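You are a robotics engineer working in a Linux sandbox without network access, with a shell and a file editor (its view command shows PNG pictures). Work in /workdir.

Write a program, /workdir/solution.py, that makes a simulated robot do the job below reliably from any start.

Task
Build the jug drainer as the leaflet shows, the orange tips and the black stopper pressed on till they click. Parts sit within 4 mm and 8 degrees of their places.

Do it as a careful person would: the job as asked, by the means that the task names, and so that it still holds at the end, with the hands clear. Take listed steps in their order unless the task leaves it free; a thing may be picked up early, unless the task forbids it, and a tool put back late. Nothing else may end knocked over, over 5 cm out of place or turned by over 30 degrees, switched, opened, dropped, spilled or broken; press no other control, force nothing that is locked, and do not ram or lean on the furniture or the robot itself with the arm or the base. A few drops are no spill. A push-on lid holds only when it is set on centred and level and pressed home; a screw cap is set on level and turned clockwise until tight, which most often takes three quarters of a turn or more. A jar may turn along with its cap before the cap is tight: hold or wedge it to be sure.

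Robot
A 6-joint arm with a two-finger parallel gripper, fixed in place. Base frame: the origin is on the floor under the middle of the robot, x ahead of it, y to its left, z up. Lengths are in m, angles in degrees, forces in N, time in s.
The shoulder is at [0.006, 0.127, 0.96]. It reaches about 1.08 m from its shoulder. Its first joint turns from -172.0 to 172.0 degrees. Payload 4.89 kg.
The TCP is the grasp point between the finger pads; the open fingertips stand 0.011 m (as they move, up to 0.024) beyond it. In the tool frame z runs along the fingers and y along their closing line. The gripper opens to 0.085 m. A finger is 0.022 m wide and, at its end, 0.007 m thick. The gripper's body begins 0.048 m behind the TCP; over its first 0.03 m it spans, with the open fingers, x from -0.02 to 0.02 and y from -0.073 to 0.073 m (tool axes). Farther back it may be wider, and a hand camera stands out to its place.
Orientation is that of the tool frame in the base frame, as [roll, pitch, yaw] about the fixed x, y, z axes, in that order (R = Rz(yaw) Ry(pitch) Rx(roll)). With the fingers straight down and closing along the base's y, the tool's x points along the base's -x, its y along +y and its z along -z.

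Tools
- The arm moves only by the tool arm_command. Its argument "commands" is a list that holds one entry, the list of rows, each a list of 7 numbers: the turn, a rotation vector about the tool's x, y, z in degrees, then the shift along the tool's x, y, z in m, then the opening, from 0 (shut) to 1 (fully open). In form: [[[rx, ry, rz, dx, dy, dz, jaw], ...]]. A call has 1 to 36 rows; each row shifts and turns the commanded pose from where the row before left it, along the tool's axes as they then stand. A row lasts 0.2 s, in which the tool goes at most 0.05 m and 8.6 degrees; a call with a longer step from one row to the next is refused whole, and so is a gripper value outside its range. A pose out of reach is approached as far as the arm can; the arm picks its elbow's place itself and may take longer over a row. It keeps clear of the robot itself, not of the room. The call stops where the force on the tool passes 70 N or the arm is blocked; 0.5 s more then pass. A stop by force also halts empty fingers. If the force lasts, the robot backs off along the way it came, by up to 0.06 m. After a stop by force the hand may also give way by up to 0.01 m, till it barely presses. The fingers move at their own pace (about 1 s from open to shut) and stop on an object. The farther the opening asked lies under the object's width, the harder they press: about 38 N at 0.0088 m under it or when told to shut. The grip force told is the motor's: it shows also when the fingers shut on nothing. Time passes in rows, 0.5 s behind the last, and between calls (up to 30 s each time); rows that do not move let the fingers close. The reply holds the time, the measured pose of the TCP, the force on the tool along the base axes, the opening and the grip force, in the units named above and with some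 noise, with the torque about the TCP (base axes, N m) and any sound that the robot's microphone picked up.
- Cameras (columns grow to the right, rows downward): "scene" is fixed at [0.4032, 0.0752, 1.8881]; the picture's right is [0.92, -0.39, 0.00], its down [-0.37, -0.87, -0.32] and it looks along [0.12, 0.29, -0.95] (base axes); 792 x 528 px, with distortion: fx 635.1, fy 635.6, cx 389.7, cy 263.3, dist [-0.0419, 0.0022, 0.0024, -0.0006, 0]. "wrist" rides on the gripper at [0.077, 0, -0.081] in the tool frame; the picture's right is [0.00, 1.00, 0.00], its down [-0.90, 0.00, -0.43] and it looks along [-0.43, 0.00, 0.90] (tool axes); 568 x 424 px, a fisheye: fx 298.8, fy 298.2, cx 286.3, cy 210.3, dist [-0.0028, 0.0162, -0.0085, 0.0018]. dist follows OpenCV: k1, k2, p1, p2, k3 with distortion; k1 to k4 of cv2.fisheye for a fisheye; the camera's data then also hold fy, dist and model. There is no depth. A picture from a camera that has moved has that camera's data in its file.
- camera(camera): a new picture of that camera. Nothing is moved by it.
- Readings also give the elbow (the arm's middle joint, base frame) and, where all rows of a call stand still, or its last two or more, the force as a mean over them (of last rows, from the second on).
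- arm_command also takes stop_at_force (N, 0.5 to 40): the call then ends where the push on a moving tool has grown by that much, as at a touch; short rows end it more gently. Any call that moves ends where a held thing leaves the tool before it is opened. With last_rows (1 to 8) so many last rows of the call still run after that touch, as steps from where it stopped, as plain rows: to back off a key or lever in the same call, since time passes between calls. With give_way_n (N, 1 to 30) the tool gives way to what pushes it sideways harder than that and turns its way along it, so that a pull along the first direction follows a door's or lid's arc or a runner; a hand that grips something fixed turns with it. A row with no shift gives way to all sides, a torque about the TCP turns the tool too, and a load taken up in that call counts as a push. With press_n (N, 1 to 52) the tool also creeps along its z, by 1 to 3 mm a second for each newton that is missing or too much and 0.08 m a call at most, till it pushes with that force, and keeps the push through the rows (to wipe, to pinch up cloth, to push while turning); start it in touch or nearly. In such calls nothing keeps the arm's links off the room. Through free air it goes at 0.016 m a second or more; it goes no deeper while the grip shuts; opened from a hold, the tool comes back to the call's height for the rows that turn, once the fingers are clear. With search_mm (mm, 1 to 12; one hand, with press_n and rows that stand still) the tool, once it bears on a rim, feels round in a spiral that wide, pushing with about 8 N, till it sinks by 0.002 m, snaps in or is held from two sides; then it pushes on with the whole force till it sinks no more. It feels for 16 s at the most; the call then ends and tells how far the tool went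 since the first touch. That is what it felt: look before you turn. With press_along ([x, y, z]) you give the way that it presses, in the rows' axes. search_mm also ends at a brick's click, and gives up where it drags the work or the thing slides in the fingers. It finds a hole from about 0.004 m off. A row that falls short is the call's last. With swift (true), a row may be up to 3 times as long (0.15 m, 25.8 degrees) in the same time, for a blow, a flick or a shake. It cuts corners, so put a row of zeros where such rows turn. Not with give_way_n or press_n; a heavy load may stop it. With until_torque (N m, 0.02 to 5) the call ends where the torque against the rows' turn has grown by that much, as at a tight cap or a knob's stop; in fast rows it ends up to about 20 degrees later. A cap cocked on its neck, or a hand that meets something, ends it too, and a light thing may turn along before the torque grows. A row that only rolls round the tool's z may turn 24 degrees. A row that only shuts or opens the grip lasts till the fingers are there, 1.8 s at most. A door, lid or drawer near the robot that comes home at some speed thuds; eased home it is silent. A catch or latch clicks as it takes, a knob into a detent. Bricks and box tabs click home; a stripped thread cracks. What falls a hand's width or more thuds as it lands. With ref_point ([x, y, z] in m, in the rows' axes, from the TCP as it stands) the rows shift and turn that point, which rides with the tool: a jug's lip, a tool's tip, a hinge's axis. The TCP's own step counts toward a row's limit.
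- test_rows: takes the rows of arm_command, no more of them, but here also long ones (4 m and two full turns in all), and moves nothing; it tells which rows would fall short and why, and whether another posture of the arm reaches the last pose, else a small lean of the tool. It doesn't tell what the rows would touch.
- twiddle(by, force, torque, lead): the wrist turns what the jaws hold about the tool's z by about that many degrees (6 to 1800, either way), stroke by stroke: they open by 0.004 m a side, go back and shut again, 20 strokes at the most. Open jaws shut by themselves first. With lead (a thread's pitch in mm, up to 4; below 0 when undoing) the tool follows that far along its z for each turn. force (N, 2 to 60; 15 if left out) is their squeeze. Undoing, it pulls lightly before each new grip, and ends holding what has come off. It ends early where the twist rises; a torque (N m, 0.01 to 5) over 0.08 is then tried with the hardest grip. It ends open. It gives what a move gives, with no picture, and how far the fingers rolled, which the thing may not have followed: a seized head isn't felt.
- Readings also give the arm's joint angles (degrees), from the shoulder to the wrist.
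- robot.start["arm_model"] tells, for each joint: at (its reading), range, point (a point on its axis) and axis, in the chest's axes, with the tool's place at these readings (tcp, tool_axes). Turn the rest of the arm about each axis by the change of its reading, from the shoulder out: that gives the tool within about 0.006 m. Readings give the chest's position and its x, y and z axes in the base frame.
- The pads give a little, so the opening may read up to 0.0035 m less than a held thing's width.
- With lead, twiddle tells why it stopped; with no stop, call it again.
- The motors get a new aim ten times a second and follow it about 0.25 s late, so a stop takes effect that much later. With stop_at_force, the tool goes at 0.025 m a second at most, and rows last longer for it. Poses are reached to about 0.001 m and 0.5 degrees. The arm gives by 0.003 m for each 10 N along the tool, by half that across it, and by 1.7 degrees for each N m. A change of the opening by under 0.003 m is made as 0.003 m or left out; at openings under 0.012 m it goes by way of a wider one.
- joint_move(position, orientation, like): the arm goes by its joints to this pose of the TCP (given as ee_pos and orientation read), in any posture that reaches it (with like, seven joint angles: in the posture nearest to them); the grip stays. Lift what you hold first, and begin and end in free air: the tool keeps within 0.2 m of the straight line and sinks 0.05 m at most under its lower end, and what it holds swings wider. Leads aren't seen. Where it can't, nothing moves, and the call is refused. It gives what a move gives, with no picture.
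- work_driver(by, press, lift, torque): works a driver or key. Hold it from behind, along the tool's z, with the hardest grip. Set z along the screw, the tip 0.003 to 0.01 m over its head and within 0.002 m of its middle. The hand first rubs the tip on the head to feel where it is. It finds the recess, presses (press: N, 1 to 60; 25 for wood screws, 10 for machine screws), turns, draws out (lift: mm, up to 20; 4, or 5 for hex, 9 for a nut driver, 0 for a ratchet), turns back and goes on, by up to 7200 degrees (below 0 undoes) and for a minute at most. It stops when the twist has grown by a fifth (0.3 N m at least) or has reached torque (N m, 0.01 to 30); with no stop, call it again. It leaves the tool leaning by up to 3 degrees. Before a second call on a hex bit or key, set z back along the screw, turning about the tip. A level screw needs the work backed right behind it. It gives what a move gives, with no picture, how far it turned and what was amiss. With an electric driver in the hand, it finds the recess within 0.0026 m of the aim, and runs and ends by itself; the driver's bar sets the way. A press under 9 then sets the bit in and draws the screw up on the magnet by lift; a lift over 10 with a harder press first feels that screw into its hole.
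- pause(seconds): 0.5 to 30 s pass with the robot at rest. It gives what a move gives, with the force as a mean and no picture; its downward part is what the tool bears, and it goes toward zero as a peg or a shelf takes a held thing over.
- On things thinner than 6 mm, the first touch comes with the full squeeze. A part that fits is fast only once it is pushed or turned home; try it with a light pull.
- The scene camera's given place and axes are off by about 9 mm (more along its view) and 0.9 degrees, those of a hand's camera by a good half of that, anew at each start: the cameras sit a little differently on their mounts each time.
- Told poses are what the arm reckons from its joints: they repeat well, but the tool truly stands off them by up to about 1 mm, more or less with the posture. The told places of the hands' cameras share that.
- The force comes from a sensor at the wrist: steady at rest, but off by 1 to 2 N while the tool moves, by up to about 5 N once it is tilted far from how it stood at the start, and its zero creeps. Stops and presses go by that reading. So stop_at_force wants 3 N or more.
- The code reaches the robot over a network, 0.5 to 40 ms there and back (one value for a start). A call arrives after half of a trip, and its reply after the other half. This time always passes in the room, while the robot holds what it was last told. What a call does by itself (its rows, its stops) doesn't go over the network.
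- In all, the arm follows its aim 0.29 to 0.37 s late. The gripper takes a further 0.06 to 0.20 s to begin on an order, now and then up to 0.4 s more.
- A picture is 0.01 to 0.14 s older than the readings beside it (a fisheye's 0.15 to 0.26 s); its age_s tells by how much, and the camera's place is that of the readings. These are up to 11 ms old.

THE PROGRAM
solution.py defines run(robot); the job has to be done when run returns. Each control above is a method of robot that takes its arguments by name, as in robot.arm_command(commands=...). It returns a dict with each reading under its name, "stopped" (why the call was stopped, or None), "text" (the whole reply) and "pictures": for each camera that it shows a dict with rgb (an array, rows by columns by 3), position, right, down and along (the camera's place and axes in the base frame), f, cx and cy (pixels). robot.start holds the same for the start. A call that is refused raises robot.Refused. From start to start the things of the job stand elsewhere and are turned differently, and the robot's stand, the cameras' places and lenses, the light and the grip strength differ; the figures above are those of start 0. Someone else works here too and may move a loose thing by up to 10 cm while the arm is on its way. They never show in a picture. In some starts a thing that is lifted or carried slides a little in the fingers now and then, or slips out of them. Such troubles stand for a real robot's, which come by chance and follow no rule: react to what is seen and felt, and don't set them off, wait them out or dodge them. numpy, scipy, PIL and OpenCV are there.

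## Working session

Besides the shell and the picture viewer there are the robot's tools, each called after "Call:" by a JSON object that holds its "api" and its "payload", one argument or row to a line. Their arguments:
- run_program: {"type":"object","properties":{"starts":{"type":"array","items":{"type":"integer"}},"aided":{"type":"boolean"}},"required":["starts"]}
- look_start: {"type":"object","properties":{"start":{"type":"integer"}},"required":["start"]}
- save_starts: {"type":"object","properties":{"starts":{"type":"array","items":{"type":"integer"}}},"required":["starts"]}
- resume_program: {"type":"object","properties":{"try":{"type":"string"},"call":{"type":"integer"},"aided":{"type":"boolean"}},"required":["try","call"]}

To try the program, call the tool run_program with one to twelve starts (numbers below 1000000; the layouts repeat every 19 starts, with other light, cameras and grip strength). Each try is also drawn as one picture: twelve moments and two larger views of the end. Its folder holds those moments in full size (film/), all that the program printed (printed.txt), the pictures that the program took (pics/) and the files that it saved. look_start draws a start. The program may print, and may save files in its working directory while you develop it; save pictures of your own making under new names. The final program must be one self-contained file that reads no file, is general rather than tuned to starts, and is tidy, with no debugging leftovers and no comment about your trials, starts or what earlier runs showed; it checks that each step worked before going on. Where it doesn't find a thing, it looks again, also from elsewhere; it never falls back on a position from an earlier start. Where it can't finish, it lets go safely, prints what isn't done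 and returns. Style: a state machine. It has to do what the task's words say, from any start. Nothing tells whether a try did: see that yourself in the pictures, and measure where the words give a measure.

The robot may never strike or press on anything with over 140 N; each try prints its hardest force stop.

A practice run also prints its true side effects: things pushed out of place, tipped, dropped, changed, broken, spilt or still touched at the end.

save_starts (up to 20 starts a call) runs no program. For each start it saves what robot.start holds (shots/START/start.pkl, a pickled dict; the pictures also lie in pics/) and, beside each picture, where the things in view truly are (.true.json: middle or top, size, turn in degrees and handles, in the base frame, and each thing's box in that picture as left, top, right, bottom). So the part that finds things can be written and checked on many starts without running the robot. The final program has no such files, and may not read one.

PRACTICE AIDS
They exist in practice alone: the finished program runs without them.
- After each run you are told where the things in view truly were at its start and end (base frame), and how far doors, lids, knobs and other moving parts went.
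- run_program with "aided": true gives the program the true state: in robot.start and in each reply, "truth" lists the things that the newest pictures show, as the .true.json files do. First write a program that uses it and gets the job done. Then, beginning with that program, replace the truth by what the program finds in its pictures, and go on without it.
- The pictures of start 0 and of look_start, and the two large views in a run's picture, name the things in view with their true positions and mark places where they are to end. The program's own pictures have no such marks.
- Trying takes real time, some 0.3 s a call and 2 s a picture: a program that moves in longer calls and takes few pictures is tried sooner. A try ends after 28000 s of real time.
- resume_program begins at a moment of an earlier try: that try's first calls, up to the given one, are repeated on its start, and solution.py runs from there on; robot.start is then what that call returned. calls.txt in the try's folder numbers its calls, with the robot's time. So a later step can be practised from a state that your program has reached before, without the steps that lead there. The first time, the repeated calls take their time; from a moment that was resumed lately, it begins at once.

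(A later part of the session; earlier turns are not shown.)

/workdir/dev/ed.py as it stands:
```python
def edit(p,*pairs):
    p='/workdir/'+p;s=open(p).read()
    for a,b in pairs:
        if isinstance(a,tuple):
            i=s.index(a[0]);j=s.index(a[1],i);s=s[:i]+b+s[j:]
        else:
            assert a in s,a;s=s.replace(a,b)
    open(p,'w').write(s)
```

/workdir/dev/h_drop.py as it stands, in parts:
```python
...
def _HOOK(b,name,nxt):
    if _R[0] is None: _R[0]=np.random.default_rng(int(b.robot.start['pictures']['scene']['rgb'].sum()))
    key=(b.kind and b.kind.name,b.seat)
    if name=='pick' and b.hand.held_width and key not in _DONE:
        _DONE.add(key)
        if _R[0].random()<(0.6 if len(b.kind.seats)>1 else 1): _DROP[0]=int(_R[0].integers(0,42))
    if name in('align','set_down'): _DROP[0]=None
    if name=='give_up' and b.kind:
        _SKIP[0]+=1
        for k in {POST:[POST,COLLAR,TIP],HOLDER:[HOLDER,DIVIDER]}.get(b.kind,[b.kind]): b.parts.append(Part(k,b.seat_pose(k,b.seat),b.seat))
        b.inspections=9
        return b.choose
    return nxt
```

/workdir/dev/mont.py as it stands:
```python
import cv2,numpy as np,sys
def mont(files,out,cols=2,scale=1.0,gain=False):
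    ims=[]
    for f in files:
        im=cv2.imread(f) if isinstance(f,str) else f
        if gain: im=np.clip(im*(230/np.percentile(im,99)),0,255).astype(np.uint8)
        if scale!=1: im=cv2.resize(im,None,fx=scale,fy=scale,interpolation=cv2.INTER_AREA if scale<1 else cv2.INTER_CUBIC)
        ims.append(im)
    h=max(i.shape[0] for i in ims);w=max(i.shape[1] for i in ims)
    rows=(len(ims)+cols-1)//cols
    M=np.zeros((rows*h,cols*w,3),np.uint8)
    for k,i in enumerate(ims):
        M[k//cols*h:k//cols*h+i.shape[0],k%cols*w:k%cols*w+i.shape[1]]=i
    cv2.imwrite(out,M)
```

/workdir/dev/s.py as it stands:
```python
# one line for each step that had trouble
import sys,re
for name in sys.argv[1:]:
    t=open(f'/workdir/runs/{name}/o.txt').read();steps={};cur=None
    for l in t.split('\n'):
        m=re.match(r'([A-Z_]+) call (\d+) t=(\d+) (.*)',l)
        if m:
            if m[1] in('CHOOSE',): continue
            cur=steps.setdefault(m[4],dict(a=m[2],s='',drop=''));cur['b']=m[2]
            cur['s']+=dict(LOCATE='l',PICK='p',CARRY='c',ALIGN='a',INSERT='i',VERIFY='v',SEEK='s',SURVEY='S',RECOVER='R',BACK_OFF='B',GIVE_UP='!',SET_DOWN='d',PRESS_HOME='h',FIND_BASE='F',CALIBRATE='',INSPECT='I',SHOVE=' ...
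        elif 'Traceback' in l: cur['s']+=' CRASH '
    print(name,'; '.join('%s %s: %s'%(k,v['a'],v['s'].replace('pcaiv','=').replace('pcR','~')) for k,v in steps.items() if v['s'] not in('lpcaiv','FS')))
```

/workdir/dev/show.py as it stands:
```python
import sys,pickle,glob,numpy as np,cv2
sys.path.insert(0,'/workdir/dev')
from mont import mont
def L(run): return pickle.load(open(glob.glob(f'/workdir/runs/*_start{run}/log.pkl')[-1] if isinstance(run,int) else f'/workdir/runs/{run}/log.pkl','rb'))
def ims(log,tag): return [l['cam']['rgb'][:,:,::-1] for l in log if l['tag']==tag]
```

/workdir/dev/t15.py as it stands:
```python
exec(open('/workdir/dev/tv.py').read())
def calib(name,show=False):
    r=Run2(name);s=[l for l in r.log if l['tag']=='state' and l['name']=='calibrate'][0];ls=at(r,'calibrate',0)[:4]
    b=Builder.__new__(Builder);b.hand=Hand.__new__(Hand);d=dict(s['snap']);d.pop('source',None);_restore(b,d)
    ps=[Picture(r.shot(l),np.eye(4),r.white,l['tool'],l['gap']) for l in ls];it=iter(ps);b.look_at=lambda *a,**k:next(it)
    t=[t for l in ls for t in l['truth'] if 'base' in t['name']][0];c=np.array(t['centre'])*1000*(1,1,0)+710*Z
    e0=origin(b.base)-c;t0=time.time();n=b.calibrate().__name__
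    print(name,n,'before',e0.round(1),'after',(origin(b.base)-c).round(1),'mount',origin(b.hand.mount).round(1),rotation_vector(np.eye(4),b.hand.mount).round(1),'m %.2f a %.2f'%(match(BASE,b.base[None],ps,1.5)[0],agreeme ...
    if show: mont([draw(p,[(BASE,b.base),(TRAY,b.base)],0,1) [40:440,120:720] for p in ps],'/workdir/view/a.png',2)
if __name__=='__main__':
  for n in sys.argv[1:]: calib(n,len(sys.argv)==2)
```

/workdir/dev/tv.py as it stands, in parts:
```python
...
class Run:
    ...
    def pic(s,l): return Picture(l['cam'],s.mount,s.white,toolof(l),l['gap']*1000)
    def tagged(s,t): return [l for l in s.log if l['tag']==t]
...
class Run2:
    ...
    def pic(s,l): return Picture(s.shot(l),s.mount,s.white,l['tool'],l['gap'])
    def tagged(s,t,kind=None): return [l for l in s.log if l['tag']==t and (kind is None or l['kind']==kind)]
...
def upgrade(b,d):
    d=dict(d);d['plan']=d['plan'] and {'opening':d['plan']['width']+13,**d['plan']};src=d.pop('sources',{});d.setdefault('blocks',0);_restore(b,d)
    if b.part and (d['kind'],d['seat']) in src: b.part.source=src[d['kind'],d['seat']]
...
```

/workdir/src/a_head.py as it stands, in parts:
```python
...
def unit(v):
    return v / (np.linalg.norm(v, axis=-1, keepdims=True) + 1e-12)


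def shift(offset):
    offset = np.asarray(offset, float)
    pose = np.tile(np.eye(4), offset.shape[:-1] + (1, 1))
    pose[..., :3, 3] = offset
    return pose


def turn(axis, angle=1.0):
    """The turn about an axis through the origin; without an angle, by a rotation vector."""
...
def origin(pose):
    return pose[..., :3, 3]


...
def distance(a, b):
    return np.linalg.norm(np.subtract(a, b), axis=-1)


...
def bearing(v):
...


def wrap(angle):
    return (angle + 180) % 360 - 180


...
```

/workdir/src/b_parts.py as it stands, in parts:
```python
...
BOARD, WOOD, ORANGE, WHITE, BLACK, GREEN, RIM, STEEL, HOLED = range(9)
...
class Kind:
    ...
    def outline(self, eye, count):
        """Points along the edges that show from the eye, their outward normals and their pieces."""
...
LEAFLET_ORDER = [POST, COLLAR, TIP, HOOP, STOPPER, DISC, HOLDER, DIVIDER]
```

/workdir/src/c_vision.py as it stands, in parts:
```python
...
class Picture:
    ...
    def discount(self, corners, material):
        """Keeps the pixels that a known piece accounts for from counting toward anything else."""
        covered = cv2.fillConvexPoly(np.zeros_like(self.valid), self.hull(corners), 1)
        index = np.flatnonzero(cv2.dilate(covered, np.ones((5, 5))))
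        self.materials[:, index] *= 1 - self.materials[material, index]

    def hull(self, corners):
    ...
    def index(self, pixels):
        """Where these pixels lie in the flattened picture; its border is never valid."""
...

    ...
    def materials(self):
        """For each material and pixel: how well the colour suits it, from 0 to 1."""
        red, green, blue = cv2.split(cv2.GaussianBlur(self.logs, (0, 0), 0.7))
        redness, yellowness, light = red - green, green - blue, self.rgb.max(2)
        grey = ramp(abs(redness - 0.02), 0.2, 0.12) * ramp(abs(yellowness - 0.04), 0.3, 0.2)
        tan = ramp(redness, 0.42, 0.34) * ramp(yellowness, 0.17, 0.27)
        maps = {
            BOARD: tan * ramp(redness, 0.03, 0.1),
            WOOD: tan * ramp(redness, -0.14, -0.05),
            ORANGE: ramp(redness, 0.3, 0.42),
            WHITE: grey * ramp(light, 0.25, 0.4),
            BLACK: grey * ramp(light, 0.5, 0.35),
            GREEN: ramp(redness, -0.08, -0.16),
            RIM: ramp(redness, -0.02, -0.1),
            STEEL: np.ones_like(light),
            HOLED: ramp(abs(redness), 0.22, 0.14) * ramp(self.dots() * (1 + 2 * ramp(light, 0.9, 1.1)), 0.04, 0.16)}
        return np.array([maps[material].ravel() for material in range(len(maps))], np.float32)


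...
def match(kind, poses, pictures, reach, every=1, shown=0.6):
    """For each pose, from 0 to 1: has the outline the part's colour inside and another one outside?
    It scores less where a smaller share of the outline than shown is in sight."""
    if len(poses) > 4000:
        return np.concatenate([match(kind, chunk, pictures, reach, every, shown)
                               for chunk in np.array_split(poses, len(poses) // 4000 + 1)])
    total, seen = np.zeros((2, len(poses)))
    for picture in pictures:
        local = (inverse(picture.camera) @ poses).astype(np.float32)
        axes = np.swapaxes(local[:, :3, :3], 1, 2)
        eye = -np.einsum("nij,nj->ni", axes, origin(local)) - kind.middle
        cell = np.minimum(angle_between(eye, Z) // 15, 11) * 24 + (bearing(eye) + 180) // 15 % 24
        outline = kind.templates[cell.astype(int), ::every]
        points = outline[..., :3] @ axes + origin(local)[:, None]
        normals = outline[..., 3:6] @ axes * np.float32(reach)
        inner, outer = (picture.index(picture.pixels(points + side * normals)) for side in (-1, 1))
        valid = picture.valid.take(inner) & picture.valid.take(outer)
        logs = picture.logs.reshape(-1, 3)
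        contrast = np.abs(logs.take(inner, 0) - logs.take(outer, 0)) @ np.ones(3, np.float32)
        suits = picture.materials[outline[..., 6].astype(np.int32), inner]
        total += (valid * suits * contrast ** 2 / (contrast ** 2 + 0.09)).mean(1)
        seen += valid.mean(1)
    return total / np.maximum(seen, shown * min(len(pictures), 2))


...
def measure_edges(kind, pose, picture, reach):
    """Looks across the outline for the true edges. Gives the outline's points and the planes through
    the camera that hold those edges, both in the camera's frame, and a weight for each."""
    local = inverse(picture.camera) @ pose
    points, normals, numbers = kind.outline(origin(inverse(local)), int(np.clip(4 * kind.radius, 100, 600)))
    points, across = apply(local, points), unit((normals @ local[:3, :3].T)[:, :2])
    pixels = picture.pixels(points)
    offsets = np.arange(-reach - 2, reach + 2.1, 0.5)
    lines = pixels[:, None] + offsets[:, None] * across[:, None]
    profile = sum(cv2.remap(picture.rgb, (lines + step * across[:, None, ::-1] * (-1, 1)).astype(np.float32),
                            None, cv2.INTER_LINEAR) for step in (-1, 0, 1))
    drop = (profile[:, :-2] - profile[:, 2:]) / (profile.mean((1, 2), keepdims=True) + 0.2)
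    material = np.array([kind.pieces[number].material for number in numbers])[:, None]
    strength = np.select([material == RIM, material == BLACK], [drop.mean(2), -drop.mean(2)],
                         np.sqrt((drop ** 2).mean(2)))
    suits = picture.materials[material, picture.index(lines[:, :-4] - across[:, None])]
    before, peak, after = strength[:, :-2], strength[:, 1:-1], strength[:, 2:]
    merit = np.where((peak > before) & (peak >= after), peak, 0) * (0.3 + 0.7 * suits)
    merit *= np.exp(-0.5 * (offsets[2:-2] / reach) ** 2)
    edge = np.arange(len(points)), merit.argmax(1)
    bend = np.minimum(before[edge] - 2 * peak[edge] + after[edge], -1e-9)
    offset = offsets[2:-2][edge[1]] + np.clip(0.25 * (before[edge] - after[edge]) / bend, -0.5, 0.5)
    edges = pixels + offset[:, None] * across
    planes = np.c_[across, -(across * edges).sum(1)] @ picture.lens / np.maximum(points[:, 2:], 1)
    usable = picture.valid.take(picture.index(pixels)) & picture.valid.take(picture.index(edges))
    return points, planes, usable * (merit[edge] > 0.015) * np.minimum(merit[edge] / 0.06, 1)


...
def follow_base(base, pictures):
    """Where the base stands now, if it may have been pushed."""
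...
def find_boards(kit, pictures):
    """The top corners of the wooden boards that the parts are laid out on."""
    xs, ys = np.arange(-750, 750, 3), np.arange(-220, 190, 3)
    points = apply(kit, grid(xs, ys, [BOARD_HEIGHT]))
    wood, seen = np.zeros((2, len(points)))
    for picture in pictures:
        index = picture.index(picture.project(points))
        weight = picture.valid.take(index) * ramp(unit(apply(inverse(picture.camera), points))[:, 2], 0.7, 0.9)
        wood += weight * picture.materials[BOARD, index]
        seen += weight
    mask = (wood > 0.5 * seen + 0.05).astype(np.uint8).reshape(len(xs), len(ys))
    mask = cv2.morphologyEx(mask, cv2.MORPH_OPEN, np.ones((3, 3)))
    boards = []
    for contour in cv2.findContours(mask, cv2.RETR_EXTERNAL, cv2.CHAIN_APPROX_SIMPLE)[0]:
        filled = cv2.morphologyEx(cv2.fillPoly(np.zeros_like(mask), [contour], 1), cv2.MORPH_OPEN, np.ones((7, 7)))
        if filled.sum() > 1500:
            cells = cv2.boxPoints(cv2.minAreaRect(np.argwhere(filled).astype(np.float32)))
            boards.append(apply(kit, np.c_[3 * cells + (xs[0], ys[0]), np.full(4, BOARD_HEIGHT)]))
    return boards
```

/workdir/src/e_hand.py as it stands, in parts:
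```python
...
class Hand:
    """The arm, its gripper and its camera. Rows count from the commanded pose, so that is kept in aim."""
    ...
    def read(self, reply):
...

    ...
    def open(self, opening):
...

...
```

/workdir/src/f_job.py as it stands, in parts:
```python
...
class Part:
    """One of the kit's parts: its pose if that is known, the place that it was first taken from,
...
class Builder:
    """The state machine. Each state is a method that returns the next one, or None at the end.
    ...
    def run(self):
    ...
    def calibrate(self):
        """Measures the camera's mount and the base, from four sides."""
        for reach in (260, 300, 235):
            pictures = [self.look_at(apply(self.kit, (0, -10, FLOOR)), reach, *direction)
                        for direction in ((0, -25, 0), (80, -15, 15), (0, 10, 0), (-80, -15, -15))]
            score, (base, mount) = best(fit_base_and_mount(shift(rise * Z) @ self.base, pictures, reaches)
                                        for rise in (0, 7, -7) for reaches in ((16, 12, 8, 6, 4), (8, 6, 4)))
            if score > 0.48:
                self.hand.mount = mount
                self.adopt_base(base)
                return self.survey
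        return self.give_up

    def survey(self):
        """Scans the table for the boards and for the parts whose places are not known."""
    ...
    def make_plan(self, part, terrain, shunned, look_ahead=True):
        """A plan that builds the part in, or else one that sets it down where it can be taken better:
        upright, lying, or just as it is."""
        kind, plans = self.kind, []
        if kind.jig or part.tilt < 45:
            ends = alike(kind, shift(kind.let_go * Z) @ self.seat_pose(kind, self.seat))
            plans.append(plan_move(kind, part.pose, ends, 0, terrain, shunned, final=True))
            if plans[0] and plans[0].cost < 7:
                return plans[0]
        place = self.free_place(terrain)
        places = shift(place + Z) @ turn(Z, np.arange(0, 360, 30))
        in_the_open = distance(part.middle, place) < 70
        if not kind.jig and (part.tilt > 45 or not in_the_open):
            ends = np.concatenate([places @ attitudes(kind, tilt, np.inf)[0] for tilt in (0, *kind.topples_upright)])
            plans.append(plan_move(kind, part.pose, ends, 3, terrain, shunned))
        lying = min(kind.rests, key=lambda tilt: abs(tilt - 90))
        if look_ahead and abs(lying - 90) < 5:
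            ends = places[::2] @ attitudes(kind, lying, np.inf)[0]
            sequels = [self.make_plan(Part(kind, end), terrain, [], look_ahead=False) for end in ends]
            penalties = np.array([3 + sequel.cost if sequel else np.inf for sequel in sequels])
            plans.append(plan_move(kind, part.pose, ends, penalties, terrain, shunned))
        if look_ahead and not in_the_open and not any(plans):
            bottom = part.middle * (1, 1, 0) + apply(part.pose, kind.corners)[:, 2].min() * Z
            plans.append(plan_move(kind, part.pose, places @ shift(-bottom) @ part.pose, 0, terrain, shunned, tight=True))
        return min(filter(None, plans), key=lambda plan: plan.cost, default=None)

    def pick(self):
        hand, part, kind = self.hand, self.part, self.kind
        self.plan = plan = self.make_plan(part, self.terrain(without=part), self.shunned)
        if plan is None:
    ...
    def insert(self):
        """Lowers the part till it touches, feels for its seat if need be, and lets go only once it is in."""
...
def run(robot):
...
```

View /workdir/view/a.png

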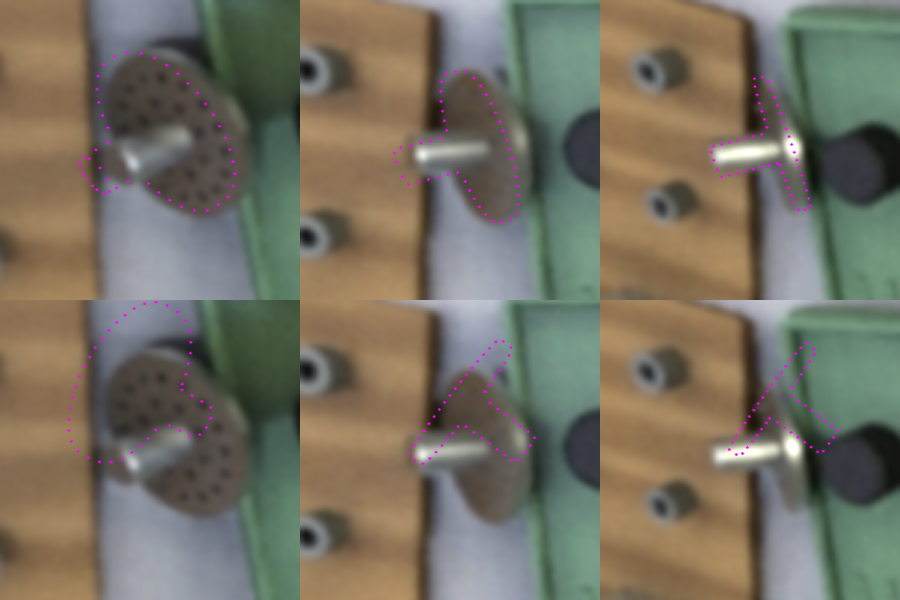

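```bash
cd /workdir && export OMP_NUM_THREADS=1 OPENBLAS_NUM_THREADS=1 && sed -i "s/d=dict(s\['snap'\]);d.pop('source',None);_restore(b,d)/upgrade(b,s['snap'])/" dev/t15.py && cat > dev/t21.py <<'E'
# follow_base on logged inspect pictures, from displaced guesses
exec(open('/workdir/dev/tv.py').read())
R=np.random.default_rng(1)
for name in sys.argv[1:]:
    r=Run2(name);ls=r.tagged('inspect')[:3]
    if not ls: continue
    ps=[r.pic(l) for l in ls];B=ls[0]['base'];t=[t for l in ls for t in l['truth'] if 'base' in t['name']][0];c=np.array(t['centre'])*1000;o=[]
    for d,a in((0,0),(4,1),(15,3),(60,8),(100,12)):
        g=shift(np.r_[unit(R.normal(size=2))*d,0])@B@turn(Z,a);t0=time.time();f=follow_base(g,ps);o.append('%.1f/%.1f'%(distance(origin(f)[:2],origin(B)[:2]),wrap(bearing(f[:3,0])-bearing(B[:3,0]))))
    print(name,o,(origin(f)-c)[:2],'%.0fs'%(time.time()-t0),flush=True)
E
(timeout 570 python dev/t15.py 015_start2{0,1,3,4,5,6,7} 014_start{1,11,2,4,7,8} 013_start{3,5,6,9} > /tmp/v1.txt 2>&1 & (timeout 250 python dev/t21.py 014_start{1,11,2,4,7} 015_start2{4,5,6,7};timeout 300 python dev/t11.py inspect 014_start{1,11,2} ) > /tmp/v2.txt 2>&1; wait); cat /tmp/v1.txt /tmp/v2.txt | cut -c1-900
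```

```text
015_start20 survey before [ 0.2 -5.5 -2. ] after [-0.4 -0.8  0.3] mount [ 2.7  1.3 -2. ] [-0.4 -0.3  0.2] m 0.78 a 0.62 T 0.27 3s
015_start21 survey before [-2.2 -3.6  4.3] after [-0.4  0.4  1.8] mount [3.5 0.9 3.4] [-0.2 -0.1 -0.6] m 0.80 a 0.64 T 0.22 2s
015_start23 survey before [-16.7   0.1   5.1] after [-0.3 -0.5  0.6] mount [-3.5  3.2 10.6] [-0.6 -0.5 -0.7] m 0.83 a 0.66 T 0.25 2s
015_start24 survey before [-3.9  4.3  0.4] after [ 0.  -0.3  0.7] mount [-0.6 -1.   3.2] [ 0.1 -0.4 -0.7] m 0.78 a 0.57 T 0.16 2s
015_start25 survey before [2.6 1.3 0.7] after [ 0.1 -0.1  1.2] mount [-0.5 -1.8 -0.4] [ 0.   0.1 -0.5] m 0.82 a 0.65 T 0.23 2s
015_start26 survey before [-0.6 -5.2 -1.6] after [0.2 0.6 0.2] mount [-1.   2.7  2.9] [-0.3  0.6 -0.3] m 0.75 a 0.48 T 0.18 2s
015_start27 survey before [ 5.9 -6.1  0.8] after [-0.3  0.3  0.7] mount [-0.6 -3.9  3.2] [-0.5  0.4 -0.2] m 0.83 a 0.65 T 0.22 2s
014_start1 survey before [ 3.9 -7.3  0.4] after [-0.7 -0.9  0.5] mount [ 3.7 -2.1  2.5] [-0.5  0.6 -0.4] m 0.82 a 0.65 T 0.21 2s
014_start11 survey before [ 2.6 -9.5  2.8] after [-0.3 -0.6  0.8] mount [ 3.4 -3.8  6.4] [-0.4 -0.3  0.4] m 0.79 a 0.59 T 0.17 2s
014_start2 survey before [ 8.3  4.3 -6.1] after [-0.7 -0.7  0.9] mount [-1.4 -5.5 -8.6] [0.1 0.2 0.1] m 0.74 a 0.46 T 0.14 2s
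014_start4 survey before [ 2.7 -2.  -3.5] after [-0.2 -0.6  0.5] mount [ 4.7  0.7 -5.1] [-0.  -0.  -0.4] m 0.78 a 0.62 T 0.22 2s
014_start7 survey before [  5.1  -0.5 -10.5] after [-0.6 -0.1  0.5] mount [  5.6  -1.2 -11.2] [-0.4  0.1 -0.8] m 0.80 a 0.60 T 0.20 2s
014_start8 survey before [ 0.8 -3.9  5.5] after [ 0.2 -0.   1.6] mount [ 4.8 -0.7  5.4] [-0.1 -0.2 -0. ] m 0.78 a 0.59 T 0.20 2s
013_start3 survey before [ 1.6 -0.4  0.8] after [-0.4  0.3  0.3] mount [ 4.7 -1.7  1.5] [-0.  -0.3 -0.3] m 0.77 a 0.60 T 0.23 2s
013_start5 survey before [13.1 -4.3  0.8] after [ 0.1 -0.4  0.4] mount [ 2.3 -3.9  3.2] [0.5 0.3 0.1] m 0.82 a 0.65 T 0.25 2s
013_start6 survey before [ 8.7  0.9 -2.9] after [ 0.1 -0.9  0.5] mount [ 6.5 -4.6 -5.1] [-0.  -0.2 -0.6] m 0.80 a 0.61 T 0.21 2s
013_start9 survey before [ 4.1 -5.3  3.6] after [0.3 0.2 0.3] mount [ 2.5 -1.7  1.9] [-0.3  0.3  0.6] m 0.74 a 0.57 T 0.19 2s
014_start1 ['1.0/-0.2', '0.9/-0.1', '0.9/-0.2', '0.9/-0.1', '1.0/0.0'] [-0.06 -1.18] 1s
014_start11 ['0.5/-0.0', '0.5/-0.0', '0.5/-0.0', '0.5/-0.1', '0.5/-0.0'] [ 0.88 -0.9 ] 1s
014_start2 ['0.6/0.0', '0.7/-0.0', '0.4/0.3', '0.6/0.1', '0.7/-0.0'] [-0.66 -0.9 ] 1s
014_start4 ['0.6/-0.1', '0.5/-0.1', '0.5/-0.1', '0.5/-0.0', '0.5/-0.0'] [ 0.35 -0.78] 1s
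014_start7 ['0.3/-0.2', '0.3/-0.2', '0.3/-0.3', '0.4/-0.0', '0.3/-0.2'] [-0.23  0.05] 1s
015_start24 ['0.2/0.3', '0.2/0.3', '0.2/0.3', '0.2/0.3', '0.2/0.3'] [ 0.41 -0.46] 1s
015_start25 ['0.6/-0.1', '0.6/-0.1', '0.6/-0.1', '0.6/-0.1', '0.6/-0.1'] [ 0.27 -0.44] 1s
015_start26 ['2.8/-0.6', '2.8/-0.6', '2.8/-0.6', '2.8/-0.6', '2.8/-0.6'] [0.31 0.09] 1s
015_start27 ['1.1/-0.2', '1.1/-0.2', '1.1/-0.2', '1.1/-0.2', '1.1/0.0'] [-0.33  0.85] 1s
014_start1 [('collar', np.True_, np.float64(0.8), 'tilt 5/0 err [-0.  -0.1 -0.3]'), ('collar', np.True_, np.float64(0.8), 'tilt 3/0 err [-0.8 -0.9 -1. ]'), ('collar', np.True_, np.float64(0.81), 'tilt 2/0 err [ 0.8 -0.4 -0.1]'), ('orange tip', np.True_, np.float64(0.82), 'tilt 5/0 err [-2.3  0.5 -1.5]'), ('orange tip', np.True_, np.float64(0.86), 'tilt 2/0 err [-1.5 -0.1  0. ]'), ('orange tip', np.True_, np.float64(0.84), 'tilt 2/0 err [-0.3  0.6  0. ]'), ('hoop', np.True_, np.float64(0.7), 'tilt 0/0 err [-1.1 -1.7 -0.9]'), ('hoop', np.True_, np.float64(0.7), 'tilt 0/0 err [-0.9 -1.5 -0.5]'), ('hoop', np.True_, np.float64(0.73), 'tilt 1/0 err [-1.1 -1.3 -0.3]'), ('stopper', False, np.float64(0.34), 'tilt 5'), ('spoon holder', np.True_, np.float64(0.75), 'tilt 1/0 err [ 0.3 -0.3  0.4]'), ('divider', np.True_, np.float64(0.75), 'tilt 1/1 err [ 0.5  0.9 -2.1]'), ('drain disc', np.True_, np.
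014_start11 [('collar', np.True_, np.float64(0.83), 'tilt 2/0 err [ 0.7 -0.2 -0.7]'), ('collar', np.True_, np.float64(0.78), 'tilt 2/0 err [ 1.2 -0.4 -0.2]'), ('collar', np.True_, np.float64(0.81), 'tilt 2/0 err [ 0.7 -0.8  0.8]'), ('orange tip', np.True_, np.float64(0.85), 'tilt 5/0 err [ 0.2 -1.1  0.5]'), ('orange tip', np.True_, np.float64(0.83), 'tilt 3/0 err [ 0.2 -0.4  0.6]'), ('orange tip', np.True_, np.float64(0.9), 'tilt 2/1 err [ 0.3 -0.7  0.9]'), ('hoop', np.True_, np.float64(0.72), 'tilt 0/0 err [ 0.2 -0.6  1.3]'), ('hoop', np.True_, np.float64(0.74), 'tilt 1/0 err [ 0.7 -0.2  0.6]'), ('hoop', np.True_, np.float64(0.73), 'tilt 0/0 err [ 0.1 -1.   0.7]'), ('stopper', False, np.float64(0.33), 'tilt 5'), ('divider', np.True_, np.float64(0.64), 'tilt 1/0 err [ 0.6  0.5 -0.4]'), ('drain disc', np.True_, np.float64(0.63), 'tilt 2/0 err [ 1.1 -1.1  1. ]'), ('spoon holder', np.True_,
014_start2 [('collar', np.True_, np.float64(0.77), 'tilt 3/0 err [ 0.1 -0.5  0. ]'), ('collar', np.True_, np.float64(0.8), 'tilt 4/0 err [-1.2 -0.8 -0.8]'), ('orange tip', np.True_, np.float64(0.82), 'tilt 2/0 err [-0.7 -0.5  0.5]'), ('orange tip', np.True_, np.float64(0.82), 'tilt 3/0 err [-1.1 -0.9 -0.1]'), ('orange tip', np.True_, np.float64(0.85), 'tilt 3/1 err [-0.8 -0.7  0.7]'), ('hoop', np.True_, np.float64(0.75), 'tilt 2/3 err [-1.4 -0.3 -0.8]'), ('hoop', np.True_, np.float64(0.68), 'tilt 0/0 err [-1.4 -1.6  0.1]'), ('stopper', False, np.float64(0.47), 'tilt 5'), ('drain disc', np.True_, np.float64(0.6), 'tilt 3/0 err [-0.2 -1.8  2.1]'), ('spoon holder', np.True_, np.float64(0.72), 'tilt 1/0 err [-0.  -0.4  0.6]'), ('divider', np.True_, np.float64(0.5), 'tilt 1/0 err [-0.4 -0.4  0.6]'), ('collar', np.True_, np.float64(0.8), 'tilt 2/0 err [-0.3 -0.4  0.9]'), ('hoop', np.True_, np.
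```

```bash
cd /workdir && export OMP_NUM_THREADS=1 OPENBLAS_NUM_THREADS=1 && python - <<'E'
import sys;sys.path.insert(0,'dev')
from ed import edit
edit('src/f_job.py',
("for reach in (260, 300, 235):","for reach, least in ((260, 0.52), (300, 0.46), (235, 0.38)):"),
("            if score > 0.48:\n","            if score > least:\n"))
edit('dev/h_drop.py',
(("    if name=='give_up' and b.kind:","    return nxt"),""),
("(0.6 if len(b.kind.seats)>1 else 1)","(0.25 if len(b.kind.seats)>1 else 0.4)"))
edit('src/d_plan.py',("default=None)\n\n\n\ndef plan_shove","default=None)\n\n\ndef plan_shove"))
E
tail -c 200 src/d_plan.py | cat -A | tail -3; head -3 src/e_hand.py | cat -A; dev/mk.sh
```

```text
                options.append((-cost.min() - 40 * crowding - length / 100, (tools[cost.argmin()], ways[cost.argmin()])))$
    return best(options)[1]$
$
# ---------------------------------------------------------------- the hand$
$
class Slipped(Exception):$
```

Call:
{"api": "run_program", "payload": {
  "starts": [28,29,30,31,32,33,34,35,36,37,38,39],
  "aided": true
}}

```text
start 28: the program ran to its end; ended at 971 s after 500 calls; force stops 0; side effects: none; picture: runs/016_start28/film.png
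truly, at the start (base frame, m): jug drainer base middle [0.502, 0.573, 0.732], turned -45.0 degrees; jug post middle [0.215, 0.912, 0.794], turned -137.0 degrees; splash collar middle [0.164, 0.864, 0.724], turned -137.0 degrees; lid hoop middle [0.692, 0.253, 0.764], turned 138.0 degrees; jug post middle [0.274, 0.85, 0.794], turned -137.0 degrees; splash collar middle [0.223, 0.802, 0.724], turned -137.0 degrees; lid hoop middle [0.647, 0.293, 0.764], turned 138.0 degrees; jug post middle [0.333, 0.787, 0.794], turned -137.0 degrees; splash collar middle [0.282, 0.739, 0.724], turned -137.0 degrees; lid hoop middle [0.603, 0.334, 0.764], turned 138.0 degrees; drain disc middle [0.937, 0.192, 0.723], turned -165.0 degrees; spoon holder middle [0.683, 0.404, 0.754], turned 48.0 degrees; holder divider middle [0.75, 0.343, 0.764], turned 138.0 degrees; post tip middle [0.11, 0.814, 0.73], turned -137.0 degrees; post tip middle [0.169, 0.751, 0.73], turned -137.0 degrees; post tip middle [0.228, 0.688, 0.73], turned -137.0 degrees
truly, at the end (base frame, m): jug drainer base middle [0.502, 0.573, 0.732], turned -45.0 degrees; jug post middle [0.45, 0.688, 0.805], turned -136.0 degrees; splash collar middle [0.45, 0.688, 0.759], turned -148.0 degrees; lid hoop middle [0.407, 0.592, 0.775], turned 135.0 degrees; jug post middle [0.534, 0.605, 0.805], turned -150.0 degrees; splash collar middle [0.534, 0.605, 0.759], turned -148.0 degrees; lid hoop middle [0.38, 0.618, 0.775], turned 135.0 degrees; jug post middle [0.617, 0.521, 0.805], turned -148.0 degrees; splash collar middle [0.617, 0.521, 0.759], turned -149.0 degrees; lid hoop middle [0.354, 0.644, 0.775], turned 135.0 degrees; drain disc middle [0.456, 0.543, 0.743], turned -122.0 degrees; spoon holder middle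 [0.517, 0.481, 0.765], turned 135.0 degrees; holder divider middle [0.517, 0.48, 0.779], turned 135.0 degrees; post tip middle [0.45, 0.688, 0.881], turned -138.0 degrees; post tip middle [0.534, 0.605, 0.881], turned -141.0 degrees; post tip middle [0.617, 0.521, 0.881], turned -144.0 degrees
The jug drainer is built.

start 29: the simulator could not run this start; take another

start 30: the program ran to its end; ended at 997 s after 496 calls; force stops 0; side effects: none; picture: runs/016_start30/film.png
truly, at the start (base frame, m): jug drainer base middle [0.432, 0.446, 0.732], turned -48.0 degrees; jug post middle [0.179, 0.797, 0.794], turned -140.0 degrees; splash collar middle [0.125, 0.752, 0.724], turned -140.0 degrees; lid hoop middle [0.647, 0.154, 0.764], turned 137.0 degrees; jug post middle [0.234, 0.731, 0.794], turned -140.0 degrees; splash collar middle [0.181, 0.686, 0.724], turned -140.0 degrees; lid hoop middle [0.603, 0.195, 0.764], turned 137.0 degrees; jug post middle [0.289, 0.665, 0.794], turned -140.0 degrees; splash collar middle [0.236, 0.62, 0.724], turned -140.0 degrees; lid hoop middle [0.56, 0.236, 0.764], turned 137.0 degrees; drain disc middle [0.834, 0.059, 0.723], turned 157.0 degrees; spoon holder middle [0.641, 0.305, 0.754], turned 47.0 degrees; holder divider middle [0.707, 0.243, 0.764], turned 137.0 degrees; post tip middle [0.069, 0.704, 0.73], turned -140.0 degrees; post tip middle [0.124, 0.638, 0.73], turned -140.0 degrees; post tip middle [0.179, 0.572, 0.73], turned -140.0 degrees
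truly, at the end (base frame, m): jug drainer base middle [0.432, 0.446, 0.732], turned -48.0 degrees; jug post middle [0.385, 0.563, 0.805], turned -144.0 degrees; splash collar middle [0.385, 0.563, 0.759], turned -137.0 degrees; lid hoop middle [0.339, 0.467, 0.775], turned 132.0 degrees; jug post middle [0.465, 0.476, 0.805], turned -154.0 degrees; splash collar middle [0.465, 0.476, 0.759], turned -150.0 degrees; lid hoop middle [0.311, 0.498, 0.776], turned 132.0 degrees; jug post middle [0.544, 0.388, 0.805], turned -140.0 degrees; splash collar middle [0.545, 0.388, 0.759], turned -153.0 degrees; lid hoop middle [0.287, 0.524, 0.775], turned 132.0 degrees; drain disc middle [0.383, 0.419, 0.743], turned 159.0 degrees; spoon holder middle [0.443, 0.352, 0.765], turned 132.0 degrees; holder divider middle [0.442, 0.352, 0.779], turned 132.0 degrees; post tip middle [0.385, 0.563, 0.881], turned -137.0 degrees; post tip middle [0.465, 0.476, 0.881], turned -150.0 degrees; post tip middle [0.544, 0.388, 0.881], turned -139.0 degrees
The jug drainer is built.

start 31: the simulator could not run this start; take another

start 32: the simulator could not run this start; take another

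start 33: the simulator could not run this start; take another

start 34: the program did not end by itself; ended at 66 s after 40 calls; force stops 0; side effects: none; picture: runs/016_start34/film.png
truly, at the start (base frame, m): jug drainer base middle [0.335, 0.478, 0.732], turned -40.0 degrees; jug post middle [0.072, 0.868, 0.794], turned -134.0 degrees; splash collar middle [0.023, 0.818, 0.724], turned -134.0 degrees; lid hoop middle [0.559, 0.191, 0.764], turned 135.0 degrees; jug post middle [0.134, 0.808, 0.794], turned -134.0 degrees; splash collar middle [0.085, 0.758, 0.724], turned -134.0 degrees; lid hoop middle [0.516, 0.233, 0.764], turned 135.0 degrees; jug post middle [0.195, 0.747, 0.794], turned -134.0 degrees; splash collar middle [0.146, 0.697, 0.724], turned -134.0 degrees; lid hoop middle [0.474, 0.276, 0.764], turned 135.0 degrees; drain disc middle [0.627, 0.196, 0.732], turned -51.0 degrees; spoon holder middle [0.557, 0.342, 0.754], turned 45.0 degrees; holder divider middle [0.621, 0.278, 0.764], turned 135.0 degrees; post tip middle [-0.028, 0.765, 0.73], turned -134.0 degrees; post tip middle [0.033, 0.705, 0.73], turned -134.0 degrees; post tip middle [0.094, 0.645, 0.73], turned -134.0 degrees
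truly, at the end (base frame, m): jug drainer base middle [0.335, 0.478, 0.732], turned -40.0 degrees; jug post middle [0.072, 0.868, 0.794], turned -134.0 degrees; splash collar middle [0.023, 0.818, 0.724], turned -134.0 degrees; lid hoop middle [0.559, 0.191, 0.764], turned 135.0 degrees; jug post middle [0.134, 0.808, 0.794], turned -134.0 degrees; splash collar middle [0.085, 0.758, 0.724], turned -134.0 degrees; lid hoop middle [0.516, 0.233, 0.764], turned 135.0 degrees; jug post middle [0.195, 0.747, 0.794], turned -134.0 degrees; splash collar middle [0.146, 0.697, 0.724], turned -134.0 degrees; lid hoop middle [0.474, 0.276, 0.764], turned 135.0 degrees; drain disc middle [0.627, 0.196, 0.732], turned -51.0 degrees; spoon holder middle [0.557, 0.342, 0.754], turned 45.0 degrees; holder divider middle [0.621, 0.278, 0.764], turned 135.0 degrees; post tip middle [-0.028, 0.765, 0.73], turned -134.0 degrees; post tip middle [0.033, 0.705, 0.73], turned -134.0 degrees; post tip middle [0.094, 0.645, 0.73], turned -134.0 degrees

start 35: the program ran to its end; ended at 1025 s after 500 calls; force stops 0; side effects: none; picture: runs/016_start35/film.png
truly, at the start (base frame, m): jug drainer base middle [0.502, 0.573, 0.732], turned -45.0 degrees; jug post middle [0.198, 0.911, 0.794], turned -129.0 degrees; splash collar middle [0.154, 0.856, 0.724], turned -129.0 degrees; lid hoop middle [0.7, 0.262, 0.764], turned 135.0 degrees; jug post middle [0.265, 0.858, 0.794], turned -129.0 degrees; splash collar middle [0.222, 0.803, 0.724], turned -129.0 degrees; lid hoop middle [0.658, 0.304, 0.764], turned 135.0 degrees; jug post middle [0.332, 0.804, 0.794], turned -129.0 degrees; splash collar middle [0.289, 0.749, 0.724], turned -129.0 degrees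; lid hoop middle [0.615, 0.347, 0.764], turned 135.0 degrees; drain disc middle [0.838, 0.15, 0.723], turned -178.0 degrees; spoon holder middle [0.699, 0.413, 0.754], turned 45.0 degrees; holder divider middle [0.763, 0.349, 0.764], turned 135.0 degrees; post tip middle [0.108, 0.798, 0.73], turned -129.0 degrees; post tip middle [0.176, 0.745, 0.73], turned -129.0 degrees; post tip middle [0.243, 0.691, 0.73], turned -129.0 degrees
truly, at the end (base frame, m): jug drainer base middle [0.503, 0.572, 0.732], turned -45.0 degrees; jug post middle [0.451, 0.687, 0.805], turned -144.0 degrees; splash collar middle [0.451, 0.688, 0.759], turned -139.0 degrees; lid hoop middle [0.408, 0.591, 0.775], turned 135.0 degrees; jug post middle [0.534, 0.604, 0.805], turned -138.0 degrees; splash collar middle [0.534, 0.604, 0.759], turned -142.0 degrees; lid hoop middle [0.379, 0.619, 0.775], turned 135.0 degrees; jug post middle [0.618, 0.521, 0.805], turned -135.0 degrees; splash collar middle [0.618, 0.52, 0.759], turned -139.0 degrees; lid hoop middle [0.355, 0.644, 0.775], turned 135.0 degrees; drain disc middle [0.457, 0.542, 0.743], turned 172.0 degrees; spoon holder middle [0.518, 0.48, 0.765], turned 135.0 degrees; holder divider middle [0.518, 0.48, 0.779], turned 135.0 degrees; post tip middle [0.451, 0.687, 0.881], turned -125.0 degrees; post tip middle [0.535, 0.604, 0.881], turned -126.0 degrees; post tip middle [0.618, 0.521, 0.881], turned -134.0 degrees
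The jug drainer is built.

start 36: the simulator could not run this start; take another

start 37: the program did not end by itself; ended at 86 s after 37 calls; force stops 0; side effects: none; picture: runs/016_start37/film.png
truly, at the start (base frame, m): jug drainer base middle [0.557, 0.561, 0.732], turned -45.0 degrees; jug post middle [0.304, 0.913, 0.794], turned -142.0 degrees; splash collar middle [0.249, 0.87, 0.724], turned -142.0 degrees; lid hoop middle [0.781, 0.259, 0.764], turned 141.0 degrees; jug post middle [0.357, 0.845, 0.794], turned -142.0 degrees; splash collar middle [0.302, 0.802, 0.724], turned -142.0 degrees; lid hoop middle [0.735, 0.297, 0.764], turned 141.0 degrees; jug post middle [0.41, 0.778, 0.794], turned -142.0 degrees; splash collar middle [0.355, 0.735, 0.724], turned -142.0 degrees; lid hoop middle [0.688, 0.334, 0.764], turned 141.0 degrees; drain disc middle [0.825, 0.178, 0.732], turned -3.0 degrees; spoon holder middle [0.764, 0.409, 0.754], turned 51.0 degrees; holder divider middle [0.834, 0.352, 0.764], turned 141.0 degrees; post tip middle [0.191, 0.824, 0.73], turned -142.0 degrees; post tip middle [0.244, 0.756, 0.73], turned -142.0 degrees; post tip middle [0.297, 0.689, 0.73], turned -142.0 degrees
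truly, at the end (base frame, m): jug drainer base middle [0.557, 0.561, 0.732], turned -45.0 degrees; jug post middle [0.304, 0.913, 0.794], turned -142.0 degrees; splash collar middle [0.249, 0.87, 0.724], turned -142.0 degrees; lid hoop middle [0.781, 0.259, 0.764], turned 141.0 degrees; jug post middle [0.357, 0.845, 0.794], turned -142.0 degrees; splash collar middle [0.302, 0.802, 0.724], turned -142.0 degrees; lid hoop middle [0.735, 0.297, 0.764], turned 141.0 degrees; jug post middle [0.41, 0.778, 0.794], turned -142.0 degrees; splash collar middle [0.355, 0.735, 0.724], turned -142.0 degrees; lid hoop middle [0.688, 0.334, 0.764], turned 141.0 degrees; drain disc middle [0.825, 0.178, 0.732], turned -3.0 degrees; spoon holder middle [0.764, 0.409, 0.754], turned 51.0 degrees; holder divider middle [0.834, 0.352, 0.764], turned 141.0 degrees; post tip middle [0.191, 0.824, 0.73], turned -142.0 degrees; post tip middle [0.244, 0.756, 0.73], turned -142.0 degrees; post tip middle [0.297, 0.689, 0.73], turned -142.0 degrees

start 38: the program ran to its end; ended at 1005 s after 498 calls; force stops 0; side effects: none; picture: runs/016_start38/film.png
truly, at the start (base frame, m): jug drainer base middle [0.41, 0.556, 0.732], turned -45.0 degrees; jug post middle [0.158, 0.912, 0.794], turned -132.0 degrees; splash collar middle [0.111, 0.86, 0.724], turned -132.0 degrees; lid hoop middle [0.626, 0.267, 0.764], turned 130.0 degrees; jug post middle [0.222, 0.855, 0.794], turned -132.0 degrees; splash collar middle [0.175, 0.802, 0.724], turned -132.0 degrees; lid hoop middle [0.588, 0.313, 0.764], turned 130.0 degrees; jug post middle [0.286, 0.797, 0.794], turned -132.0 degrees; splash collar middle [0.24, 0.745, 0.724], turned -132.0 degrees;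 lid hoop middle [0.55, 0.36, 0.764], turned 130.0 degrees; drain disc middle [0.685, 0.155, 0.729], turned 107.0 degrees; spoon holder middle [0.639, 0.418, 0.754], turned 40.0 degrees; holder divider middle [0.697, 0.348, 0.764], turned 130.0 degrees; post tip middle [0.062, 0.804, 0.73], turned -132.0 degrees; post tip middle [0.126, 0.747, 0.73], turned -132.0 degrees; post tip middle [0.19, 0.69, 0.73], turned -132.0 degrees
truly, at the end (base frame, m): jug drainer base middle [0.408, 0.554, 0.732], turned -45.0 degrees; jug post middle [0.356, 0.669, 0.805], turned -141.0 degrees; splash collar middle [0.356, 0.669, 0.759], turned -142.0 degrees; lid hoop middle [0.315, 0.571, 0.776], turned 135.0 degrees; jug post middle [0.44, 0.586, 0.805], turned -134.0 degrees; splash collar middle [0.439, 0.587, 0.759], turned -137.0 degrees; lid hoop middle [0.289, 0.596, 0.775], turned 135.0 degrees; jug post middle [0.524, 0.504, 0.805], turned -140.0 degrees; splash collar middle [0.525, 0.504, 0.759], turned -139.0 degrees; lid hoop middle [0.26, 0.625, 0.775], turned 135.0 degrees; drain disc middle [0.361, 0.524, 0.743], turned 132.0 degrees; spoon holder middle [0.424, 0.462, 0.765], turned -44.0 degrees; holder divider middle [0.424, 0.463, 0.779], turned 136.0 degrees; post tip middle [0.356, 0.669, 0.881], turned -134.0 degrees; post tip middle [0.44, 0.586, 0.881], turned -142.0 degrees; post tip middle [0.524, 0.504, 0.881], turned -137.0 degrees
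The jug drainer is built.

start 39: the program did not end by itself; ended at 63 s after 40 calls; force stops 0; side effects: none; picture: runs/016_start39/film.png
truly, at the start (base frame, m): jug drainer base middle [0.455, 0.374, 0.732], turned -41.0 degrees; jug post middle [0.16, 0.736, 0.794], turned -132.0 degrees; splash collar middle [0.113, 0.685, 0.724], turned -132.0 degrees; lid hoop middle [0.665, 0.085, 0.764], turned 135.0 degrees; jug post middle [0.224, 0.679, 0.794], turned -132.0 degrees; splash collar middle [0.177, 0.627, 0.724], turned -132.0 degrees; lid hoop middle [0.622, 0.127, 0.764], turned 135.0 degrees; jug post middle [0.287, 0.621, 0.794], turned -132.0 degrees; splash collar middle [0.24, 0.569, 0.724], turned -132.0 degrees; lid hoop middle [0.58, 0.17, 0.764], turned 135.0 degrees; drain disc middle [0.763, 0.02, 0.731], turned -134.0 degrees; spoon holder middle [0.663, 0.236, 0.754], turned 45.0 degrees; holder divider middle [0.727, 0.172, 0.764], turned 135.0 degrees; post tip middle [0.063, 0.63, 0.73], turned -132.0 degrees; post tip middle [0.127, 0.572, 0.73], turned -132.0 degrees; post tip middle [0.191, 0.514, 0.73], turned -132.0 degrees
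truly, at the end (base frame, m): jug drainer base middle [0.455, 0.374, 0.732], turned -41.0 degrees; jug post middle [0.16, 0.736, 0.794], turned -132.0 degrees; splash collar middle [0.113, 0.685, 0.724], turned -132.0 degrees; lid hoop middle [0.665, 0.085, 0.764], turned 135.0 degrees; jug post middle [0.224, 0.679, 0.794], turned -132.0 degrees; splash collar middle [0.177, 0.627, 0.724], turned -132.0 degrees; lid hoop middle [0.622, 0.127, 0.764], turned 135.0 degrees; jug post middle [0.287, 0.621, 0.794], turned -132.0 degrees; splash collar middle [0.24, 0.569, 0.724], turned -132.0 degrees; lid hoop middle [0.58, 0.17, 0.764], turned 135.0 degrees; drain disc middle [0.763, 0.02, 0.731], turned -134.0 degrees; spoon holder middle [0.663, 0.236, 0.754], turned 45.0 degrees; holder divider middle [0.727, 0.172, 0.764], turned 135.0 degrees; post tip middle [0.063, 0.63, 0.73], turned -132.0 degrees; post tip middle [0.127, 0.572, 0.73], turned -132.0 degrees; post tip middle [0.191, 0.514, 0.73], turned -132.0 degrees
```

```bash
cd /workdir; ls -la runs/016_start34 runs/016_start37 | head -40; tail -5 runs/016_start34/calls.txt | cut -c1-200; tail -4 runs/016_start37/calls.txt | cut -c1-200; cat runs/016_start34/printed.txt; ls runs | grep 016; python dev/s.py 016_start{28,30,35,38}; grep -n "cpu\|SURVEY\|CALIB" runs/016_start28/o.txt | head; free -m; nproc
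```

```text
runs/016_start34:
total 1496
drwxr-xr-x  4 agent agent    4096 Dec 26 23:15 .
drwxr-xr-x 61 agent agent    4096 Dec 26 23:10 ..
-rw-r--r--  1 agent agent     764 Jan  1  1970 calls.txt
drwxr-xr-x  2 agent agent    4096 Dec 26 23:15 film
-rw-r--r--  1 agent agent 1422193 Jan  1  1970 film.png
drwxr-xr-x  2 agent agent    4096 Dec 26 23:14 pics
-rw-r--r--  1 agent agent       0 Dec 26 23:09 printed.txt
-rw-r--r--  1 agent agent   83294 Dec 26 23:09 solution.py

runs/016_start37:
total 1420
drwxr-xr-x  4 agent agent    4096 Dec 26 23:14 .
drwxr-xr-x 61 agent agent    4096 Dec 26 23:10 ..
-rw-r--r--  1 agent agent     708 Jan  1  1970 calls.txt
drwxr-xr-x  2 agent agent    4096 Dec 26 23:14 film
-rw-r--r--  1 agent agent 1346102 Jan  1  1970 film.png
drwxr-xr-x  2 agent agent    4096 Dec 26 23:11 pics
-rw-r--r--  1 agent agent       0 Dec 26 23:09 printed.txt
-rw-r--r--  1 agent agent   83294 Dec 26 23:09 solution.py
36 54.4 s camera
37 61.6 s arm_command
38 62.3 s camera
39 65.9 s arm_command
40 66.5 s camera
34 49.7 s camera
35 51.7 s arm_command
36 51.7 s camera
37 85.7 s arm_command
016_start28
016_start29
016_start30
016_start31
016_start32
016_start33
016_start34
016_start35
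016_start36
016_start37
016_start38
016_start39
016_start28 divider 0 463: lpcaiaivI
016_start30 divider 0 463: l=I
016_start35 divider 0 465: l=I
016_start38 hoop 1 315: lpcaiaiv; divider 0 465: l=I
2:CALIBRATE call 7 t=9  None
4:SURVEY call 15 t=25  None
25:   cpu 63
               total        used        free      shared  buff/cache   available
Mem:            3984         363        3447          13         403        3621
Swap:              0           0           0
2
```

```bash
cd /workdir && cat /sys/fs/cgroup/memory.events /sys/fs/cgroup/memory.max /sys/fs/cgroup/memory.peak 2>&1 | head -12; ls -la runs/016_start29 runs/016_start31; export OMP_NUM_THREADS=1 OPENBLAS_NUM_THREADS=1; cat > dev/t22.py <<'E'
# memory and time of the first survey
exec(open('/workdir/dev/tv.py').read())
import resource
def mem(): return resource.getrusage(resource.RUSAGE_SELF).ru_maxrss//1024
print('start',mem())
for name in sys.argv[1:]:
    r=Run2(name);l=[l for l in r.log if l['tag']=='state' and l['name']=='survey'][0];b=Builder.__new__(Builder);b.hand=Hand.__new__(Hand);upgrade(b,l['snap']);print('log',mem())
    it=(r.pic(l) for l in r.tagged('survey')[:10]);b.look_at=lambda *a,**k:next(it);b.rise_clear=lambda:0;t=time.process_time()
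    b.parts=[Part(kind) for kind in LEAFLET_ORDER for _ in kind.seats]
    b.survey();print(name,mem(),'MB %.0fs'%(time.process_time()-t),sum(p.pose is not None for p in b.parts))
E
python dev/t22.py 016_start28
```

```text
cat: /sys/fs/cgroup/memory.events: No such file or directory
cat: /sys/fs/cgroup/memory.max: No such file or directory
cat: /sys/fs/cgroup/memory.peak: No such file or directory
runs/016_start29:
total 100
drwxr-xr-x  4 agent agent  4096 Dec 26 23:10 .
drwxr-xr-x 61 agent agent  4096 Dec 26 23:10 ..
drwxr-xr-x  2 agent agent  4096 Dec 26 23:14 .link
drwxr-xr-x  2 agent agent  4096 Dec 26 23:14 pics
-rw-r--r--  1 agent agent     0 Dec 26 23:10 printed.txt
-rw-r--r--  1 agent agent 83294 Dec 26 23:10 solution.py

runs/016_start31:
total 100
drwxr-xr-x  4 agent agent  4096 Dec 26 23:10 .
drwxr-xr-x 61 agent agent  4096 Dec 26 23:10 ..
drwxr-xr-x  2 agent agent  4096 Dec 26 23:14 .link
drwxr-xr-x  2 agent agent  4096 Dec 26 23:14 pics
-rw-r--r--  1 agent agent     0 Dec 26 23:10 printed.txt
-rw-r--r--  1 agent agent 83294 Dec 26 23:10 solution.py
start 80
log 124
016_start28 401 MB 27s 16
```

```bash
cd /workdir && export OMP_NUM_THREADS=1 OPENBLAS_NUM_THREADS=1 && python - <<'E'
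import sys;sys.path.insert(0,'dev')
from ed import edit
edit('src/c_vision.py',
("        self.materials[:, index] *= 1 - self.materials[material, index]\n","        self.materials[:, index] = self.materials[:, index] * (1 - self.suits(material, index))\n"),
("how well the colour suits it, from 0 to 1.","how well the colour suits it, from 0 to 255."),
("        return np.array([maps[material].ravel() for material in range(len(maps))], np.float32)\n",
"""        return np.array([(255 * maps[material]).astype(np.uint8).ravel() for material in range(len(maps))])

    def suits(self, material, index):
        return self.materials[material, index] / np.float32(255)
"""),
("picture.materials[outline[..., 6].astype(np.int32), inner]","picture.suits(outline[..., 6].astype(np.int32), inner)"),
("picture.materials[material, picture.index(lines[:, :-4] - across[:, None])]","picture.suits(material, picture.index(lines[:, :-4] - across[:, None]))"),
("picture.materials[BOARD, index]","picture.suits(BOARD, index)"))
E
python dev/t22.py 016_start28; cat > /tmp/prof.py <<'E'
import tracemalloc
src=open('/workdir/dev/t22.py').read()
import cProfile,pstats,sys
sys.argv=['x','016_start28']
cProfile.run(src,'/tmp/p.out');pstats.Stats('/tmp/p.out').sort_stats('tottime').print_stats(8)
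E
python /tmp/prof.py | tail -16 | cut -c1-150; grep -h cpu runs/016_start28/o.txt | awk '{s+=$2} END {print s}'
```

```text
start 80
log 124
016_start28 306 MB 26s 16
         3087563 function calls (3060226 primitive calls) in 28.019 seconds

   Ordered by: internal time
   List reduced from 2331 to 8 due to restriction <8>

   ncalls  tottime  percall  cumtime  percall filename:lineno(function)
     7632    7.959    0.001    7.993    0.001 /workdir/src/c_vision.py:54(pixels)
2896/1350    6.070    0.002   24.520    0.018 /workdir/src/c_vision.py:106(match)
    15154    2.960    0.000    2.960    0.000 {method 'take' of 'numpy.ndarray' objects}
    70269    1.586    0.000    1.586    0.000 {method 'reduce' of 'numpy.ufunc' objects}
     3796    1.259    0.000    1.927    0.001 /workdir/src/c_vision.py:100(suits)
        8    0.868    0.108    2.442    0.305 /workdir/src/b_parts.py:151(templates)
    11358    0.564    0.000    9.515    0.001 /workdir/src/c_vision.py:121(<genexpr>)
     7582    0.562    0.000    0.975    0.000 /workdir/src/c_vision.py:61(index)


63
```

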